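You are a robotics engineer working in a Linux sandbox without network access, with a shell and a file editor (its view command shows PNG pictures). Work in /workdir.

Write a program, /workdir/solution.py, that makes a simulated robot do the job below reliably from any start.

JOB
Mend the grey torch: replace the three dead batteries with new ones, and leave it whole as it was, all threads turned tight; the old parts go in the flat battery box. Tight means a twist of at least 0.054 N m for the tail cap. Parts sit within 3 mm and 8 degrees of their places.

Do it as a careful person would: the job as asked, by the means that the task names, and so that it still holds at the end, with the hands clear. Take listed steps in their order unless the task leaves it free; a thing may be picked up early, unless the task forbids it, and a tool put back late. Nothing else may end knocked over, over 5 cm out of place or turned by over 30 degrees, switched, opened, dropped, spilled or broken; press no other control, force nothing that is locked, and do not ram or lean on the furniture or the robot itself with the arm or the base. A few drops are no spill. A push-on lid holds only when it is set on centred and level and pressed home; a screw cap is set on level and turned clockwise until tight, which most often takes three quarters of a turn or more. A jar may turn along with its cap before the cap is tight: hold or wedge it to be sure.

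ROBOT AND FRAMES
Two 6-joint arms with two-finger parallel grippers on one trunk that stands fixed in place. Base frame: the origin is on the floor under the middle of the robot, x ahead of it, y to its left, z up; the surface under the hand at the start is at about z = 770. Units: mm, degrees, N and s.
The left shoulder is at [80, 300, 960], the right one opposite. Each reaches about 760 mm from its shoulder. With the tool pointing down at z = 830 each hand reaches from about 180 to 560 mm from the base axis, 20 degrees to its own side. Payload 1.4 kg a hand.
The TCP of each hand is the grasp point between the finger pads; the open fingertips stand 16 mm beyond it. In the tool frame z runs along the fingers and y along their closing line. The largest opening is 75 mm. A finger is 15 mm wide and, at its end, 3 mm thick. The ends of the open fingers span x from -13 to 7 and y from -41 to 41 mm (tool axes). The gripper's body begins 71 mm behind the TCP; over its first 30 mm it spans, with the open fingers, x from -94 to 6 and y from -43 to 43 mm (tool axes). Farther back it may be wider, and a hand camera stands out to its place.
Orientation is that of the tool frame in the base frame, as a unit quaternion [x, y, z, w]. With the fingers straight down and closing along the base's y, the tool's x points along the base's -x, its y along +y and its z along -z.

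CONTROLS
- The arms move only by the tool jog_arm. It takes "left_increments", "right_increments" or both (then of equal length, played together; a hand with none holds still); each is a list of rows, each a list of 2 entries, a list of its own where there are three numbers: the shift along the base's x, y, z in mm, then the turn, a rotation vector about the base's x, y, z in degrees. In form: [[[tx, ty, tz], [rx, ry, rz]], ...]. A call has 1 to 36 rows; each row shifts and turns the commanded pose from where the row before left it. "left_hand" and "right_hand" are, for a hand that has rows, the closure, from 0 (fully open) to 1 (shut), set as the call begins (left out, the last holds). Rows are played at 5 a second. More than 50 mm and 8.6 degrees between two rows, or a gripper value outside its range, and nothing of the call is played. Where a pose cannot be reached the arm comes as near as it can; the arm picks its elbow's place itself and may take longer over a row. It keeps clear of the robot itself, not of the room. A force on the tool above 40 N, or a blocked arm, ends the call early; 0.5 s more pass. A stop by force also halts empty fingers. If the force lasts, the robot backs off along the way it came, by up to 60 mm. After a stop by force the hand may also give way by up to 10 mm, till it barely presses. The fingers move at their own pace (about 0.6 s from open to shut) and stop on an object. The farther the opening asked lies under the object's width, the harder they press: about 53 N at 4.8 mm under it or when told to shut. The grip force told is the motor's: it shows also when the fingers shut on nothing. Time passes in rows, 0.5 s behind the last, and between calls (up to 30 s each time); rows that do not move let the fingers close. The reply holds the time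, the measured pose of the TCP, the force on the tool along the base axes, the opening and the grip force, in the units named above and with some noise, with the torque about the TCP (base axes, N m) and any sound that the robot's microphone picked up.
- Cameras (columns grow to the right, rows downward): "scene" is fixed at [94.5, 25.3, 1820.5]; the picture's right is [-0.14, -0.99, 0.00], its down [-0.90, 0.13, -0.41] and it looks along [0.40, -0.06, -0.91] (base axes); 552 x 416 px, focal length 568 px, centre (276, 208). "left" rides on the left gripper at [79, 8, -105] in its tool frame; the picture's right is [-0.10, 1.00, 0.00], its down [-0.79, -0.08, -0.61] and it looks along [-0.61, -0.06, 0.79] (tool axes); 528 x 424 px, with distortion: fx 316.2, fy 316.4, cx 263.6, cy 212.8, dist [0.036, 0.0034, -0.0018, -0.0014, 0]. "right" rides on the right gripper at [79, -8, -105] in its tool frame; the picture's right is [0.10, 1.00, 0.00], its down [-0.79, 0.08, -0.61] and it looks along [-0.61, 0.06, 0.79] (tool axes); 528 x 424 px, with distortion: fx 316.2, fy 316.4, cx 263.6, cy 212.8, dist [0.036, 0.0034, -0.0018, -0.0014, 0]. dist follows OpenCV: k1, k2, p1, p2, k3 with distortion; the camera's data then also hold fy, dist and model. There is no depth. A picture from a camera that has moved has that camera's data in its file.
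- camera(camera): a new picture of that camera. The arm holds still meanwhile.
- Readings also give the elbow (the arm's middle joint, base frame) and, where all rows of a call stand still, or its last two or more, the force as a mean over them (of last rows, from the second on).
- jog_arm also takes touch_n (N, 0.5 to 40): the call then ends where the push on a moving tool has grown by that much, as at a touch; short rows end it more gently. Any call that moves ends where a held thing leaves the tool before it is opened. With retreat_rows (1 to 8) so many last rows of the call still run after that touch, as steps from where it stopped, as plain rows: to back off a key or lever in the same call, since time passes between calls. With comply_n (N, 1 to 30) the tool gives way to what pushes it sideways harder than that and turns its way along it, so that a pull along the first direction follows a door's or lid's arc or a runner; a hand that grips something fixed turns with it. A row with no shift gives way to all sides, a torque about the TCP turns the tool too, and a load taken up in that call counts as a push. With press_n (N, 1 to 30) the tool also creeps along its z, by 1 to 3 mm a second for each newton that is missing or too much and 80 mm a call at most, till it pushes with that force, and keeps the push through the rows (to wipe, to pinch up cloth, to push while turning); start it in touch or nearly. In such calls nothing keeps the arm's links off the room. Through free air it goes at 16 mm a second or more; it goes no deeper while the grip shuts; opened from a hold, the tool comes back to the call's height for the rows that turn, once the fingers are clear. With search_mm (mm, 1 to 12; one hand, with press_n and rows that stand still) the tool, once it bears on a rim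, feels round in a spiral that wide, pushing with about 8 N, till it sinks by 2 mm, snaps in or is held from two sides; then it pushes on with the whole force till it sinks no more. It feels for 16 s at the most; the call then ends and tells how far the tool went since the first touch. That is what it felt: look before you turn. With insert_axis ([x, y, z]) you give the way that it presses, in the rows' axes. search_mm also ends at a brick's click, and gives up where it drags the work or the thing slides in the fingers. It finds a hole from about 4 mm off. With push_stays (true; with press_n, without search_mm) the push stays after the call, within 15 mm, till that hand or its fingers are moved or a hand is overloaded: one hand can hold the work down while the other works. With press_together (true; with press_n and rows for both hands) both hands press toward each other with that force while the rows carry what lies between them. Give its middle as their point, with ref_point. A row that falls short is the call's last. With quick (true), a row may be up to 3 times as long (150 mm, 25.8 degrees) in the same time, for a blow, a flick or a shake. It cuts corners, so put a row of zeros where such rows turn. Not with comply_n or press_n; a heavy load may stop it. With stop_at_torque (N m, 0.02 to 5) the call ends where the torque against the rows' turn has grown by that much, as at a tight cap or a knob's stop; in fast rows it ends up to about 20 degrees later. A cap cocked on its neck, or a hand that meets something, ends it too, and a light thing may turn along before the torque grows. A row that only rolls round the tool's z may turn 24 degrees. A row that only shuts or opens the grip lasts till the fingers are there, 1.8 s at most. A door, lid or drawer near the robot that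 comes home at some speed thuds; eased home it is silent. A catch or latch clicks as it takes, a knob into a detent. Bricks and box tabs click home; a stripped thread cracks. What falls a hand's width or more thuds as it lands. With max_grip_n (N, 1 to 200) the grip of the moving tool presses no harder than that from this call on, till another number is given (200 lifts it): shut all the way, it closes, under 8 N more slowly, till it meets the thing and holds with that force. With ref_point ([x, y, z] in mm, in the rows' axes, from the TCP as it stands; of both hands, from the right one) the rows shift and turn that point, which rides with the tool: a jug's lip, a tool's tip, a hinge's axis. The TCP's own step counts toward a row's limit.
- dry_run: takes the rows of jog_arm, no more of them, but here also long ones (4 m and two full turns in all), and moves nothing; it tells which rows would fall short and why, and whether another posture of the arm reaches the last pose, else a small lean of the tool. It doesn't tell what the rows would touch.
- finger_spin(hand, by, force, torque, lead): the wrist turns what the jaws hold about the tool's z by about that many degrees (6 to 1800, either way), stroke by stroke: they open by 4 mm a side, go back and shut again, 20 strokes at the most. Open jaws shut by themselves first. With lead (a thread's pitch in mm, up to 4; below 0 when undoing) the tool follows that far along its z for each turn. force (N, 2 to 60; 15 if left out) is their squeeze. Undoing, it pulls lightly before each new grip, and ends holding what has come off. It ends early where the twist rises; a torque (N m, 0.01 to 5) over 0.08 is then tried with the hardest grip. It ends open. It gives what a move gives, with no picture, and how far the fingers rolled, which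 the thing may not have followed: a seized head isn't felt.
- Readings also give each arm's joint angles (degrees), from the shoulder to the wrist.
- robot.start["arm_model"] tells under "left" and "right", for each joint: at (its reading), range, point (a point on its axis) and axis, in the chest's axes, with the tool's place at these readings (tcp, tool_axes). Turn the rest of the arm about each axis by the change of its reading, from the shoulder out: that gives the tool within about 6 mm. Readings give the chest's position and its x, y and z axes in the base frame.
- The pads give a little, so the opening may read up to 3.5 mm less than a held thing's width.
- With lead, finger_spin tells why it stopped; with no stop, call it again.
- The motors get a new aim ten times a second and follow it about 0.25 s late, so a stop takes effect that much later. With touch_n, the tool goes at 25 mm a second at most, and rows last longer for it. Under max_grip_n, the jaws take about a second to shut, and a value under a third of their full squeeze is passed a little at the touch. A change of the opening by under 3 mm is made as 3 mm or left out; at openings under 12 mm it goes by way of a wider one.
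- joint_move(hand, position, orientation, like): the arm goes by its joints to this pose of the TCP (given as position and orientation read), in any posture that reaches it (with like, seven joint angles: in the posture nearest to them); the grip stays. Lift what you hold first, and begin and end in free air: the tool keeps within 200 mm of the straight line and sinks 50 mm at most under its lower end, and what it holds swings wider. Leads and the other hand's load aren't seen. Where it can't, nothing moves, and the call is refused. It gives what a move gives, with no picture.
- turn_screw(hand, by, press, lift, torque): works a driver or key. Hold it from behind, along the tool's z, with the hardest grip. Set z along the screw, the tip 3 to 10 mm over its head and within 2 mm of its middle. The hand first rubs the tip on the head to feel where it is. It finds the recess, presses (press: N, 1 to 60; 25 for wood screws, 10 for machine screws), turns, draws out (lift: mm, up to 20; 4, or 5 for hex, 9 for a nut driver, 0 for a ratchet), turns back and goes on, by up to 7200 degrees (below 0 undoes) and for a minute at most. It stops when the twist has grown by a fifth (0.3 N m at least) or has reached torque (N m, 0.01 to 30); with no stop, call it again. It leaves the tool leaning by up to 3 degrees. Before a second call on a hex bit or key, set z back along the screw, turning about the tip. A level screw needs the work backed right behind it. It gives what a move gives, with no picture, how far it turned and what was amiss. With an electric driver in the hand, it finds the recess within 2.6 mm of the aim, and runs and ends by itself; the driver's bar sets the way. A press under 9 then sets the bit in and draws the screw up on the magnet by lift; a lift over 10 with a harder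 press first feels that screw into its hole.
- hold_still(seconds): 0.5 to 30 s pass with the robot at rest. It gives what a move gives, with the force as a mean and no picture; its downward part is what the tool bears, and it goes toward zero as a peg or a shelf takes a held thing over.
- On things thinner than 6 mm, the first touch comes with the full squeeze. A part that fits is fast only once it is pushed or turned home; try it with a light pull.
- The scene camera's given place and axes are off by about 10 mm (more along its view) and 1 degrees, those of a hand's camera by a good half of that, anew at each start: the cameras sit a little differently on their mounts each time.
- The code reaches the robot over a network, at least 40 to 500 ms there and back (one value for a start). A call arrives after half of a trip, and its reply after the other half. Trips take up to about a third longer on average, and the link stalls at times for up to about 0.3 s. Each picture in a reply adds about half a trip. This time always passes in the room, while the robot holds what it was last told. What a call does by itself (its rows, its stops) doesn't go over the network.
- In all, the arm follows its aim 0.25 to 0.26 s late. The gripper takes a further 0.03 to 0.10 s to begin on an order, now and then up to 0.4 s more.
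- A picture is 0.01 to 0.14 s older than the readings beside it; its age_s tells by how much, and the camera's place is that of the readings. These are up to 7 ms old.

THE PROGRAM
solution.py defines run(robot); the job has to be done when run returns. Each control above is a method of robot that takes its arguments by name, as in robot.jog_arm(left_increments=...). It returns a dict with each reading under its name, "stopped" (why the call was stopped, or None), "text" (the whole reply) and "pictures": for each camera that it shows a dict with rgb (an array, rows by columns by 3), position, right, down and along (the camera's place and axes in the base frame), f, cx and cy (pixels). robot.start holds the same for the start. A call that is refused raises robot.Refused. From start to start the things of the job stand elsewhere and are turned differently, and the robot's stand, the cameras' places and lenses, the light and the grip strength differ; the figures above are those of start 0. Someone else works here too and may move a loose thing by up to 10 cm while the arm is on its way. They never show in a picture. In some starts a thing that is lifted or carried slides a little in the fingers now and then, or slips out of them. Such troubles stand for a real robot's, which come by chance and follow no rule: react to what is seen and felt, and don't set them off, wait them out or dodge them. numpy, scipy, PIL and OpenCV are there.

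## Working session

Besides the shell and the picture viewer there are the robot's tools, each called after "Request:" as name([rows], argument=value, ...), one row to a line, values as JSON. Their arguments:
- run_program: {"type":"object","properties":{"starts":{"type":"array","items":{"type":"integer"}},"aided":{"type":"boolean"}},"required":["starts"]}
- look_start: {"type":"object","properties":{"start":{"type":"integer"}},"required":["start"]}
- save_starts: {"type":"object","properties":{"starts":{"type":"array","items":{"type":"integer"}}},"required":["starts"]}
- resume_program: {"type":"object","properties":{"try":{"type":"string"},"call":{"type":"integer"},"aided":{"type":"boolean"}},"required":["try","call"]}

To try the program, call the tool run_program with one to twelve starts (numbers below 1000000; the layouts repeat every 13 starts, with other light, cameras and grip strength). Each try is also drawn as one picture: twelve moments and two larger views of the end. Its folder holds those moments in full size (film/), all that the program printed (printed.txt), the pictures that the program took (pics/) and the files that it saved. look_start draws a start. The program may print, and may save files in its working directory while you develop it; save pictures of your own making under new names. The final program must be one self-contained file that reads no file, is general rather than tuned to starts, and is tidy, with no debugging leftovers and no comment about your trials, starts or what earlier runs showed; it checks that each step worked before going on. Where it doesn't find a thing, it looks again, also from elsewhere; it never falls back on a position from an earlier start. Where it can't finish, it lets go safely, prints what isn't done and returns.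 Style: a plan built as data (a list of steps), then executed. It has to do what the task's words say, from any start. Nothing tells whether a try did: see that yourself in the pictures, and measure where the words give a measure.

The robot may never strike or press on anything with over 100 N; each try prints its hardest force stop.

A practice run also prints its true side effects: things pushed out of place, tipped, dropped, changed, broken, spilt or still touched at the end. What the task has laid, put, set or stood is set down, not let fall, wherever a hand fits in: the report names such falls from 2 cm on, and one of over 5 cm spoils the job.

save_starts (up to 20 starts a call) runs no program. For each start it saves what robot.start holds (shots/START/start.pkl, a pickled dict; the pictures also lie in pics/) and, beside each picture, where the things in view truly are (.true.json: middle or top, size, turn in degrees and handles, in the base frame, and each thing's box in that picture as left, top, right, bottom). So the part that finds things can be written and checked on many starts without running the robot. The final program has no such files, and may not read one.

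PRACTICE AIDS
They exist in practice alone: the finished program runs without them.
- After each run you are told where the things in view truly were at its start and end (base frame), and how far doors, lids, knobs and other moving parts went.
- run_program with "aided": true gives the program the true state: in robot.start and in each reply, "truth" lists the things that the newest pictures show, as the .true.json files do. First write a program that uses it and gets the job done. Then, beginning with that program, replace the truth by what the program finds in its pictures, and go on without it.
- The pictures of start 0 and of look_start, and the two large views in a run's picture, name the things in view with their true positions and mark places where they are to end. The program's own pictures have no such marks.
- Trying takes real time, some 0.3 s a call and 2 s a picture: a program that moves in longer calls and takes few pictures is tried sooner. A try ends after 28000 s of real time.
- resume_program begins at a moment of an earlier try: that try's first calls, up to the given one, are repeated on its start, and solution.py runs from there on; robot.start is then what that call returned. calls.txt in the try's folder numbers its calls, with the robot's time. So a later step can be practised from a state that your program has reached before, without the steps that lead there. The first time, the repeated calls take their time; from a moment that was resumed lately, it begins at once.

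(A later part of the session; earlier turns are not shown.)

View /workdir/v/a.png

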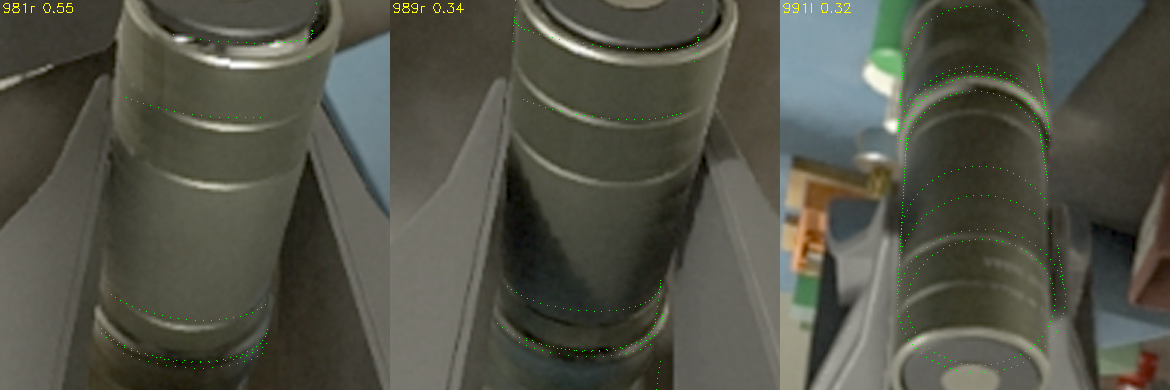

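```bash
cd /workdir; ls; wc -l src/*.py
```

```text
__pycache__
dev
fv.py
lg
mk.py
mk.sh
mont.py
pics
runs
shots
sm
solution.py
src
src_044
src_045
src_047
src_049
start0
sv.py
v
   135 src/10_geometry.py
   301 src/20_arm.py
    89 src/30_view.py
   169 src/40_calibrate.py
   309 src/45_shapes.py
   170 src/50_room.py
   121 src/55_things.py
    86 src/60_robot.py
   138 src/62_motion.py
   333 src/64_handling.py
   571 src/70_job.py
    59 src/80_plan.py
  2481 total
```

```bash
cd /workdir; cat src/70_job.py
```

```text
# ---------------------------------------------------------------- the steps of the job

STROKE = 160                               # degrees by which one grip turns the cap
ON_CAP = back(BY_CAP.grip(0), MOUTH)       # the torch's pose in the hand that turns its cap
WORK_SIDE = heading(0, 22)                 # where the slot in work faces, in the right tool
TIGHT = 0.14                               # N m of twist, well over the 0.054 that are asked
TIPPING = -44                              # degrees by which the torch is tilted to empty it
# By how much the carrier stands out of the torch when it can be gripped, and when it is clear.
HALF_OUT, CLEAR = 32, 59
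# How a part is fitted by feel: one edge dips in first and finds the wall, and then the part is
# set straight under a light push. Each stage gives the push toward the wall and inward, how far
# behind the leading edge it bears, the slide and the tilt.
ENTERING = [(0, 4, 8, 0, 18), (3, 5, 8, 2, 18), (4, 6, 8, 1, 18), (3, 7, 8, 0, 13),
            (2, 7, 8, 0, 8), (2, 7, 12, 0, 4), (1, 7, 12, 0, 0), (0, 7, 12, 0, -4)]
CAPPING = [(0, 5, 0, 0, 16), (0, 11, 0, 0, 16), (3, 5, 0, 2, 16), (5, 5, 0, 2, 16),
           (6, 6, 0, 2, 16), (3, 6, 0, 0, 10), (3, 6, 0, 0, 5), (2, 6, 0, 0, 0), (0, 6, 0, 0, 0)]
SEATING = [(0, 4, 0, 0, 20), (3, 5, 0, 2, 20), (5, 5, 0, 2, 20), (7, 5, 0, 2, 20),
           (4, 7, 0, 0, 13), (3, 8, 5, 0, 7), (1, 13, 18, 0, 4), (0, 17, 20, 0, 2)]
# Where the dead cells go in the box, clear of the heap in its middle: x, y and bearing.
BERTHS = [(-30, -6, -73), (17.5, 23.5, -3), (32.5, -6, -85)]


def standing_out(torch, distance):
    """The pose of a carrier that stands out of the torch's mouth."""
    return back(torch, CARRIER_END - MOUTH - distance)


def dipped(site, place, dip):
    """A pose near a site, with its x axis tilted inward."""
    return site @ pose(place, turn(dip * EY))


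def off_slot(carrier, tool):
    """A cost for coming at the carrier other than straight at a slot."""
    return (wrap(azimuth(-(inv(carrier) @ tool)[:, :3, 2]), 120) / 10) ** 2


class Job(Body):
    """The right hand holds the work, and the left one works on it."""

    def __init__(self, robot):
        super().__init__(robot)
        left, right = self.arms
        self.torch = Thing("torch", TORCH_SHAPE, olive, right, BY_BARREL)
        self.cap = Thing("tail cap", CAP_SHAPE, olive, left, BY_CAP)
        self.paints = ["red"] * 3              # of the cells in the carrier's slots
        self.carrier = Thing("carrier", carrier_shape(self.paints), red_or_white, left, BY_WAIST)
        self.dead = [Thing("dead cell", DEAD_SHAPE, bright_red, right, grasp)
                     for grasp in (BY_NEAR_END, BY_NEAR_END, BY_FAR_END)]
        self.fresh = [Thing("new cell", RACKED_SHAPE, white, left, BY_MIDDLE) for _ in SLOTS]
        self.seats = [twirl(slot) @ pose(SEAT * EX) for slot in SLOTS]
        self.seating = None                    # the slot being filled, and the left hand's pose there
        self.torch_place = None                # where it stood,
        self.torch_grip = BY_TAIL.grip(0.5)    # and how it was lifted

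    def take_stock(self):
        self.map_room()
        views = self.scan(self.right, [420, -60]) + self.scan(self.left, [380, 220])
        self.spot_cells(views[3:])
        if not self.spot(self.torch, views):
            self.find(self.torch)
        self.things, self.torch_place = [self.torch, *self.fresh], self.torch.at

    def spot_cells(self, views):
        """Note which holes of the stand hold the new cells that have not been taken yet."""
        if not self.room.find_stand(views):
            raise Trouble("the stand with the new cells is not in sight")
        fits = [fit_shape(FILLED_HOLE, pose(hole), [3, 3, 1.5, 0, 0, 0], views)
                for hole in carry(self.room.stand, grid([-45, 0, 45], [-18, 18], [6]))]
        print("  cells", [(w[:3, 3].round(), round(float(s), 2)) for w, s in fits])  #D
        racked = [cell for cell in self.fresh if cell.shape is RACKED_SHAPE]
        fits = sorted(fits, key=lambda fit: -fit[1])[:len(racked)]
        places = sorted((where for where, strength in fits if strength > FOUND), key=lambda a: a[1, 3])
        for cell in racked[::-1]:
            if places:
                cell.place = places.pop()
            elif cell.holder is None and cell.grasp is not None:
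                cell.shape = FRESH_SHAPE
            else:
                raise Trouble("a new cell is not in the stand")

    def find(self, thing):
        if self.seating is not None and thing in self.fresh:
            return self.note_seated(thing)     # the check of its slot will tell if it is not there
        if thing.shape is RACKED_SHAPE:
            self.spot_cells(self.scan(self.left, self.room.stand[:3, 3]))
        if thing.shape is not RACKED_SHAPE:
            super().find(thing)

    def note_loose(self, part, grip):
        """Note that a part has come loose in the left hand."""
        part.place = self.left.at @ grip
        part.pass_to(self.left)
        self.things.append(part)

    def note_stowed(self, part):
        """Note that a part is no longer loose."""
        part.pass_to(None)
        self.things.remove(part)

    def take_torch(self):
        torch = self.torch
        if torch.holder is None and torch.at[2, 2] > 0.7:
            self.pick(self.left, torch, BY_TAIL)
            self.torch_place, self.torch_grip = torch.place, torch.grip
        self.hold(self.right, torch, BY_BARREL)

    def present_tail(self):
        """Hold the torch so that the left hand can turn about its axis. Returns that hand's
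        pose as a function of its turn."""
        turns = grid([0, -0.5, -0.25, 0.25, 0.5]) * STROKE
        swivel, _ = self.meet(self.torch, lambda where, swivel, _: aim(where, ON_CAP, swivel + turns),
                              "turn the cap", slope=(30, 70))
        return lambda turned=0: aim(self.torch.at, ON_CAP, swivel + turned)

    def strokes(self, way):
        """Take grip after grip on the cap, and yield the path of a stroke for each.
        way is 1 to undo it and -1 to do it up."""
        self.take_torch()
        left, hand_pose = self.left, self.present_tail()
        turns = way * np.linspace(-STROKE / 2, STROKE / 2, 25)
        left.jaws(BY_CAP.opening)
        self.close_in(left, self.torch, lambda: hand_pose(turns[0]), 0.8, (55, 20))
        for _ in range(14):
            self.grip(left, self.cap, BY_CAP)
            yield left.solve(hand_pose(turns[1:]))
            left.jaws(BY_CAP.opening)
            left.follow(left.solve(hand_pose(turns[-2::-1])), 2)
            self.measure(self.torch, left.look())
            left.settle(hand_pose(turns[0]), 1)
        raise Trouble("the tail cap turns without end")

    def comes_free(self, forces):
        """Pull the left hand straight back from the work, harder and harder, till it gives."""
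        def distance():
            return carry(inv(left.at), work.at[:3, 3])[2]

        left, work, commands = self.left, self.right.load, [arm.command for arm in self.arms]
        before = distance()
        for force in forces:
            self.press(-force * left.at[:3, 2], carry(left.at, TIP * EZ))
            print("  pull", TAP.n, force, round(distance() - before, 1), left.width)  #D
            if distance() - before > 7 + force / 2:
                self.relax()
                left.back_off(25)
                return True
        left.play(commands[:1], 2, commands[1:])
        return False

    def unscrew_cap(self):
        left = self.left
        for path in self.strokes(1):
            left.follow(path, 2)
            if self.comes_free((5, 9)):
                break
        self.torch.shape, self.torch.spills = BODY_SHAPE, True
        self.note_loose(self.cap, BY_CAP.grip(0))
        left.back_off(30)

    def park_cap(self):
        self.put_down(self.left, lambda where: -where[:, 1, 3] / 200)

    def take_out_carrier(self):
        """Let the carrier slide half out, against the left hand's shut fingers, and take it."""
        def waist(where, swivel, out):
            return aim(standing_out(where, out), BY_WAIST.grip(0), swivel)

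        left, torch, carrier = self.left, self.torch, self.carrier
        self.put_down(left)
        self.hold(self.right, torch, BY_BARREL)
        swivel, _ = self.meet(
            torch, lambda where, swivel, _: [waist(where, swivel, out) for out in (CLEAR, HALF_OUT)],
            "take out the carrier", slope=(3, 6), tilts=(0, TIPPING))
        left.jaws(BY_WAIST.opening)
        self.close_in(left, torch, lambda: waist(torch.at, swivel, CLEAR), 1)
        left.jaws(6)
        self.tilt_together(torch.at, TIPPING)
        left.jaws(BY_WAIST.opening)
        self.measure(torch, left.look())
        left.go(waist(torch.at, swivel, HALF_OUT), 1, pace=6)
        left.look()  #D
        self.grip(left, carrier, BY_WAIST)
        self.note_loose(carrier, BY_WAIST.grip(0))
        left.go(waist(torch.at, swivel, CLEAR + 15), pace=4)
        torch.spills = False
        self.check_grip(left)

    # -- the cells

    def present_slot(self, paint):
        """Hold the carrier by its ends, with a slot that has such a cell to the work side."""
        def askew(grip):
            return np.array([angle((grip @ self.seats[slot])[..., :3, 0], WORK_SIDE)
                             for slot in slots])

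        def cost(where, tool):
            return (askew(inv(tool) @ where).min(0) / 15) ** 2

        slots = [slot for slot, each in enumerate(self.paints) if each == paint]
        for _ in range(4):
            if self.carrier.holder is None:
                self.hold(self.left, self.carrier, BY_WAIST)
            self.hold(self.right, self.carrier, BY_ENDS, cost)
            self.check_grip(self.right)
            print("  askew", askew(self.carrier.grip))  #D
            if askew(self.carrier.grip).min() < (21 if paint else 30):
                return slots[askew(self.carrier.grip).argmin()]
            self.hold(self.left, self.carrier, FOR_TURNING, off_slot)
        raise Trouble("the carrier does not turn the right way")

    def note_slot(self, slot, paint):
        self.paints[slot] = paint
        self.carrier.shape = carrier_shape(self.paints)

    def slot_down(self, slot):
        """A cost for holding the carrier so that a loose cell would roll out of a slot."""
        def cost(where, _):
            up, aside, _ = (where @ self.seats[slot])[:, 2, :3].T
            return 10 * np.maximum(0.2 + 0.55 * np.abs(aside) - up, 0)

        return cost

    def push(self, force):
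        """Press the left fingertips straight ahead, against the work."""
        self.press(force * self.left.at[:3, 2], carry(self.left.at, TIP * EZ))

    def pull_cell(self, cell):
        def poses(where, _, share):
            return [where @ seat @ inv(facing(FROM_SLOT.grip(share)))]

        left, carrier, slot = self.left, self.carrier, self.present_slot("red")
        seat = self.seats[slot]
        choice = self.meet(carrier, poses, "pull a cell", self.slot_down(slot))
        left.jaws(FROM_SLOT.opening + 12)
        view = self.close_in(left, carrier, lambda: back(poses(carrier.at, *choice)[0], 9), 1, (45, 0))
        if plus_end(carrier.at @ seat, view) < 0:
            self.seats[slot] = seat @ END_OVER_END
        left.jaws(FROM_SLOT.opening)
        left.go(poses(carrier.at, *choice)[0], 1, pace=3)
        self.right.look()  #D
        self.push(4)
        self.grip(left, cell, FROM_SLOT)
        self.right.look()  #D
        grip = inv(left.at) @ carrier.at @ self.seats[slot]
        if not self.comes_free((7, 10, 13, 16, 20, 25)):
            raise Trouble("a dead cell sticks in the carrier")
        self.note_loose(cell, grip)
        self.note_slot(slot, None)
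        self.check_grip(left)

    def fetch_cell(self, cell):
        if cell.shape is RACKED_SHAPE:
            self.pick(self.left, cell, BY_TOP)
            cell.shape = FRESH_SHAPE
        self.put_down(self.left)

    def lean_along(self, path, force, point):
        """Move the left hand while a point in its frame keeps pushing on the work."""
        left = self.left
        left.play([command + left.strain(q, force, carry(left.forward(q), point))
                   for command, q in zip(left.leading(path), path)], 2)

    def touch_down(self, site, edge, across, dip):
        """Lower an edge of the left hand's load, a pose in its tool, onto a site, a pose on the
        right hand's load. Their z axes point outward, and their x axes to the wall."""
        for _ in range(4):
            for height, within in (4, 0.8), (-1, None):
                goal = dipped(self.right.load.at @ site, [across, 0, height], dip)
                self.left.go(goal @ inv(edge), within, pace=3)
            print("  down", TAP.n, self.place_in(site, edge).round(1))  #D
            if norm((self.place_in(site, edge)[:2] - [across, 0]) / [2.5, 1.5]) < 1:
                return

    def feel_in(self, site, edge, stages):
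        """Work an edge into a site. It ends early where nothing holds against the push."""
        left, work, place = self.left, self.right.load, self.place_in(site, edge)
        for aside, inward, behind, slide, dip in stages:
            force, point = (work.at @ site)[:3, :3] @ [aside, 0, -inward], carry(edge, -behind * EX)
            self.press(force, carry(left.at, point), 2)
            last, place = place, self.place_in(site, edge)
            if norm(place - last) > 14 or norm(place) > 26:
                print("  ran", TAP.n, aside, inward, place.round(1))  #D
                return self.relax()
            goal = dipped(work.at @ site, place + slide * EX, dip) @ inv(edge)
            self.lean_along(left.line([goal], 1.5), force, point)
            print("  feel", TAP.n, aside, inward, gap(inv(work.at @ site) @ left.at @ edge, np.eye(4)).round(1), norm(left.force).round(), norm(self.right.force).round())  #D
            if inward != 5 or aside == 7: self.right.look()  #D

    def place_in(self, site, edge):
        return (inv(self.right.load.at @ site) @ self.left.at @ edge)[:3, 3]

    def withdraw(self, site, edge):
        """Take the left hand's load straight out of a site."""
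        self.relax()
        outward = (self.right.load.at @ site)[:3, 2]
        self.left.go(moved(self.left.at, (20 - self.place_in(site, edge)[2]) * outward), pace=5)

    def stands_proud(self, slot):
        """By how much each end of a new cell stands out of its seat; infinite if it is not seen."""
        view = self.right.look()
        if self.paints[slot]:
            self.measure(self.carrier, view, needed=False)
        carrier = self.right.at @ self.carrier.grip
        seat = carrier @ self.seats[slot]
        view.hands, view.loads = [], [(carrier_shape([None] * 3), carrier)]
        where, strength = fit_shape(FRESH_SHAPE, seat @ pose([1, 0, SPRUNG]),
                                    [3, 0.5, 1.5, 0.5, 6, 0], [view], seat)
        print("  proud", TAP.n, carry(inv(seat) @ where, [-20 * EZ, 20 * EZ]).ravel().round(1), round(strength, 2), [t["now"] for t in TAP.things if "contact spring" in t["name"]])  #D
        ring = plus_end(where, view, 0.7 * azimuth(carry(inv(where), view.camera[:3, 3])))
        if ring < max(0.08, 0.85 - strength):
            return np.full(2, np.inf)
        return carry(inv(seat) @ where, [-20 * EZ, 20 * EZ])[:, 0]

    def seat_cell(self, cell):
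        """Dip a cell's plus end into the slot, slide it up to the contact, and press the other
        end down the spring. The fingers let go only when the spring holds it."""
        def poses(where, *_):
            return [dipped(where @ site, place, dip) @ inv(facing(cell.grip) @ PLUS_FACE)
                    for place, dip in (([-5, 0, 15], 20), ([-5, 0, 3], 20), ([0, 0, 0], 0))]

        left, carrier, slot = self.left, self.carrier, self.present_slot(None)
        site = back(self.seats[slot], -SPRUNG) @ PLUS_FACE
        self.hold(left, cell, BY_MIDDLE)
        self.check_grip(left)
        self.meet(carrier, poses, "put in a cell", self.slot_down(slot))
        self.close_in(left, carrier, lambda: poses(carrier.at)[0], 2, (35, 0))
        if plus_end(cell.at, self.measure_both(PLUS_FACE[:3, 3], site[:3, 3])) < -0.2:
            cell.grip = cell.sighted = cell.grip @ END_OVER_END
            self.put_down(left)
            raise Trouble("a new cell lay the other way round")
        for tool, within in zip(poses(carrier.at), (1.2, 0.8)):
            left.go(tool, within, pace=3)
        self.right.look(), left.look()  #D
        edge = facing(cell.grip) @ PLUS_FACE
        self.seating = slot, inv(self.right.at) @ poses(carrier.at)[2]
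        self.feel_in(site, edge, SEATING)
        self.relax()
        if self.stands_proud(slot).max() > 5.5:
            self.withdraw(site, edge)
            if self.place_in(site, edge)[2] < 13:
                self.comes_free((7, 12, 17))
            self.seating = None
            raise Trouble("a new cell does not go into its slot")
        self.seating = slot, inv(self.right.at) @ left.at
        self.note_seated(cell)
        left.jaws(FROM_SLOT.opening)
        left.back_off(14)

    def note_seated(self, cell):
        self.note_stowed(cell)
        self.note_slot(self.seating[0], "white")

    def put_in_cell(self, cell):
        """Seat a new cell, and press it home with the shut fingers where they let go of it."""
        if cell in self.things:
            self.seat_cell(cell)
        left, (slot, tool), along = self.left, self.seating, 0
        left.jaws(4)
        for force in 17, 20, 24:
            goal = moved(self.right.at @ tool, along * (self.carrier.at @ self.seats[slot])[:3, 2])
            left.go(back(goal, 12), 0.8, pace=4)
            left.look()  #D
            for share in 0.2, 0.5, 1:
                if carry(inv(self.right.at @ tool), left.at[:3, 3])[2] < 6:
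                    self.push(share * force)
                    print("  push", TAP.n, share * force, carry(inv(self.right.at @ tool), left.at[:3, 3]).round(1))  #D
            self.right.look()  #D
            self.relax()
            left.back_off(16)
            minus, plus = self.stands_proud(slot)
            if max(minus, plus) < 1.5:
                self.seating = None
                return
            along = 14 if plus > minus else -5
        if np.isfinite(plus):
            raise Trouble("a new cell stands out of its slot")
        self.seating = None
        self.note_slot(slot, None)
        self.things.append(cell)
        raise Lost(cell)

    # -- putting the torch together

    def insert_carrier(self):
        """Work the carrier's front end into the torch, and let it slide down from there. It is
        tilted toward one finger, as it would swivel between them the other way."""
        def sideways(share):
            return facing(carrier.grip) @ twirl(np.where(share < 0.5, -90, 90))

        def mouth(where, swivel, share):
            return aim(back(where, -MOUTH), carrier.grip, swivel) @ sideways(share)

        def poses(where, swivel, share):
            return [dipped(mouth(where, swivel, share), place, dip) @ inv(sideways(share) @ FRONT_RIM)
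                    for place, dip in (([8, 0, 12], 18), ([8, 0, -2], 18), ([12, 0, -25], 0))]

        left, torch, carrier = self.left, self.torch, self.carrier
        self.hold(left, carrier, BY_WAIST, off_slot)
        self.hold(self.right, torch, BY_BARREL)
        self.check_grip(left)
        swivel, share = self.meet(torch, poses, "put in the carrier", slope=(42, 65))
        self.close_in(left, torch, lambda: poses(torch.at, swivel, share)[0], 2, (40, 0))
        self.measure_both(-CARRIER_END * EZ, MOUTH * EZ)
        site, edge = inv(torch.at) @ mouth(torch.at, swivel, share), sideways(share) @ FRONT_RIM
        self.touch_down(site, edge, 8, 18)
        for stages in ENTERING, ENTERING[3:]:
            self.feel_in(site, edge, stages)
            self.relax()
            place = self.place_in(site, edge)
            print("  sunk", TAP.n, place.round(1)), self.right.look(), TAP.rel("battery carrier")  #D
            astray = norm(place[:2] - [12, 0]) > 7
            if astray or place[2] < -14:
                break
        if astray or place[2] > -14:
            self.withdraw(site, edge)
            self.put_down(left)
            raise Trouble("the carrier does not go into the torch")
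        self.note_stowed(carrier)
        torch.spills = True
        left.jaws(BY_WAIST.opening)
        left.back_off(45)

    def put_carrier_back(self):
        """Insert the carrier, and see that its tail end shows in the torch's mouth."""
        def contact(arm):
            view = arm.look()
            self.measure(torch, view, needed=False)
            print("  contact", TAP.n, wide_contact(back(torch.at, -MOUTH - 3), view)), TAP.rel("battery carrier")  #D
            return wide_contact(back(torch.at, -MOUTH - 3), view)

        def poses(where, swivel, _):
            return [back(aim(where, ON_CAP, swivel), 30)]

        torch = self.torch
        if self.carrier in self.things:
            self.insert_carrier()
        self.hold(self.right, torch, BY_BARREL)
        if contact(self.right) > 5:
            return
        choice = self.meet(torch, poses, "look into the torch", slope=(35, 65))
        self.travel(self.left, poses(torch.at, *choice)[0])
        if contact(self.left) < 3:
            torch.spills = False
            self.things.append(self.carrier)
            raise Lost(self.carrier)

    def start_thread(self):
        """Dip the cap's lip into the mouth, slide it up to the wall, level the cap and turn it,
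        all under a push against the carrier's spring."""
        def mouth():
            return frame(carry(torch.at, MOUTH * EZ), torch.at[:3, 2], hand_pose(STROKE / 2)[:3, 0])

        left, torch, cap = self.left, self.torch, self.cap
        self.hold(self.right, torch, BY_BARREL)
        self.hold(left, cap, BY_CAP)
        hand_pose = self.present_tail()
        self.check_grip(left)
        lip = frame(cap.grip[:3, 3], cap.grip[:3, 2], EX) @ pose(SPIGOT)
        self.close_in(left, torch, lambda: dipped(mouth(), [9, 0, 10], 16) @ inv(lip), 2, (30, 0))
        self.measure_both(SPIGOT * EZ, MOUTH * EZ)
        site = inv(torch.at) @ mouth()
        self.touch_down(site, lip, 9, 16)
        self.feel_in(site, lip, CAPPING)
        self.right.look(), TAP.rel("tail cap")  #D
        for _ in range(4):
            print("  lip", TAP.n, self.place_in(site, cap.grip @ pose(SPIGOT * EZ)).round(1))  #D
            if norm(self.place_in(site, cap.grip @ pose(SPIGOT * EZ))) > 10:
                self.withdraw(site, lip)
                raise Trouble("the tail cap has slid off the torch's mouth")
            turns = twirl(np.linspace(0, -STROKE / 4, 8)[1:])
            self.lean_along(left.solve(left.at @ cap.grip @ turns @ inv(cap.grip)),
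                            -6 * torch.at[:3, 2], cap.grip[:3, 3])
        self.right.look(), TAP.rel("tail cap")  #D
        if self.comes_free((0, 5, 9)):
            raise Trouble("the thread of the tail cap does not catch")
        self.note_stowed(cap)
        torch.shape, torch.spills = TORCH_SHAPE, False
        self.let_go(left)

    def turn_tight(self):
        """Do the cap up till both wrists feel its twist rise. Returns how far it has turned."""
        left, right, twists = self.left, self.right, []
        for path in self.strokes(-1):
            for part in np.split(path, 8):
                left.follow(part, 2)
                twists.append((right.moment - left.moment) @ left.at[:3, 2] / 2)
                if twists[-1] > min(np.median(twists), 0.15) + TIGHT:
                    print("  twists", np.array(twists))  #D
                    self.let_go(left)
                    return len(twists) * STROKE / 8

    def screw_cap(self):
        just_set_on = self.cap in self.things
        if just_set_on:
            self.start_thread()
        if self.turn_tight() < STROKE and just_set_on:
            self.unscrew_cap()
            raise Trouble("the tail cap sat askew")

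    def take_tail(self):
        """Have the left hand hold the torch in the way in which it lifted it."""
        def as_before(where, tool):
            return angle((inv(tool) @ where)[:, :3, 2], self.torch_grip[:3, 2]) / 4

        self.torch.taker, self.torch.usual = self.left, BY_TAIL
        self.hold(self.left, self.torch, BY_TAIL, as_before)
        self.check_grip(self.left)

    def stand_torch(self):
        self.take_tail()
        self.put_down(self.left, lambda where: norm(where[:, :2, 3] - self.torch_place[:2, 3]) / 3)

    # -- clearing away

    def find_box(self):
        places = [] if self.room.box is None else [self.room.box[:2, 3]]
        for place in places + [(520, -150), (540, -330)]:
            if self.room.find_box(self.scan(self.right, place)):
                return
        raise Trouble("the flat battery box is not in sight")

    def box_cell(self, cell, berth):
        """Lay a dead cell in the box, as low down as the fingers fit in."""
        def lying(height, dip):
            return placed(*berth[:2], height, berth[2], dip)

        def tool(height, dip, swivel):
            grip = cell.grip if cell.grip[0, 2] > 0 else cell.grip @ END_OVER_END
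            return self.room.box @ aim(lying(height, dip), grip, swivel)

        def lay_out(height, dip, swivel):
            goal = tool(height, dip, swivel)
            q = right.inverse(goal)
            balls = place_balls(inv(self.room.box) @ goal, finger_balls(10))
            to_heap, to_walls = room_in_box(balls)
            drop = height - HEAP[0][2, 3]
            return ((np.maximum(9 - to_heap, 0) / 4) ** 2 + (np.maximum(2 - to_walls, 0) / 1.5) ** 2
                    + (drop / 12) ** 2 + shortfall(drop - 0.37 * np.abs(dip), 1, 2)
                    + shortfall(right.margin(q), 3, 14)), [{right: raised(goal, 50)}]

        right = self.right
        self.hold(right, cell, cell.usual)
        self.check_grip(right)
        choice = self.choose([(-32, 0), (-35, 35), (-50, 50)], lay_out, None, None,
                             "reach into the box")
        self.make_way(self.left, raised(tool(*choice), 50))
        self.travel(right, raised(tool(*choice), 50))
        for rise in 20 - choice[0], 12:
            view = right.look()
            self.measure(cell, view, needed=False)
            where, strength = fit_shape(BOX_SHAPE, self.room.box, [4, 4, 1, 0.3, 0.3, 2], [view])
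            print("  box", TAP.n, gap(where, self.room.box).round(1), strength)  #D
            if strength < FOUND:
                self.find_box()
                raise Trouble("the flat battery box was not where it should be")
            self.room.box = where
            right.settle(raised(tool(*choice), (right.at - tool(*choice))[2, 3]), rise / 10)
            right.go(raised(tool(*choice), rise), 1.5, pace=4)
        right.go(tool(*choice), 2, pace=3)
        right.look()  #D
        self.note_stowed(cell)
        right.jaws(12.7)
        right.go(raised(right.at, 55), pace=5)
        right.look(), TAP.tr("dead battery", "flat battery box")  #D

    def clear_hands(self):
        for arm in self.arms:
            self.put_down(arm)
            self.travel(arm, arm.forward(HOME))
            arm.jaws(75)
```

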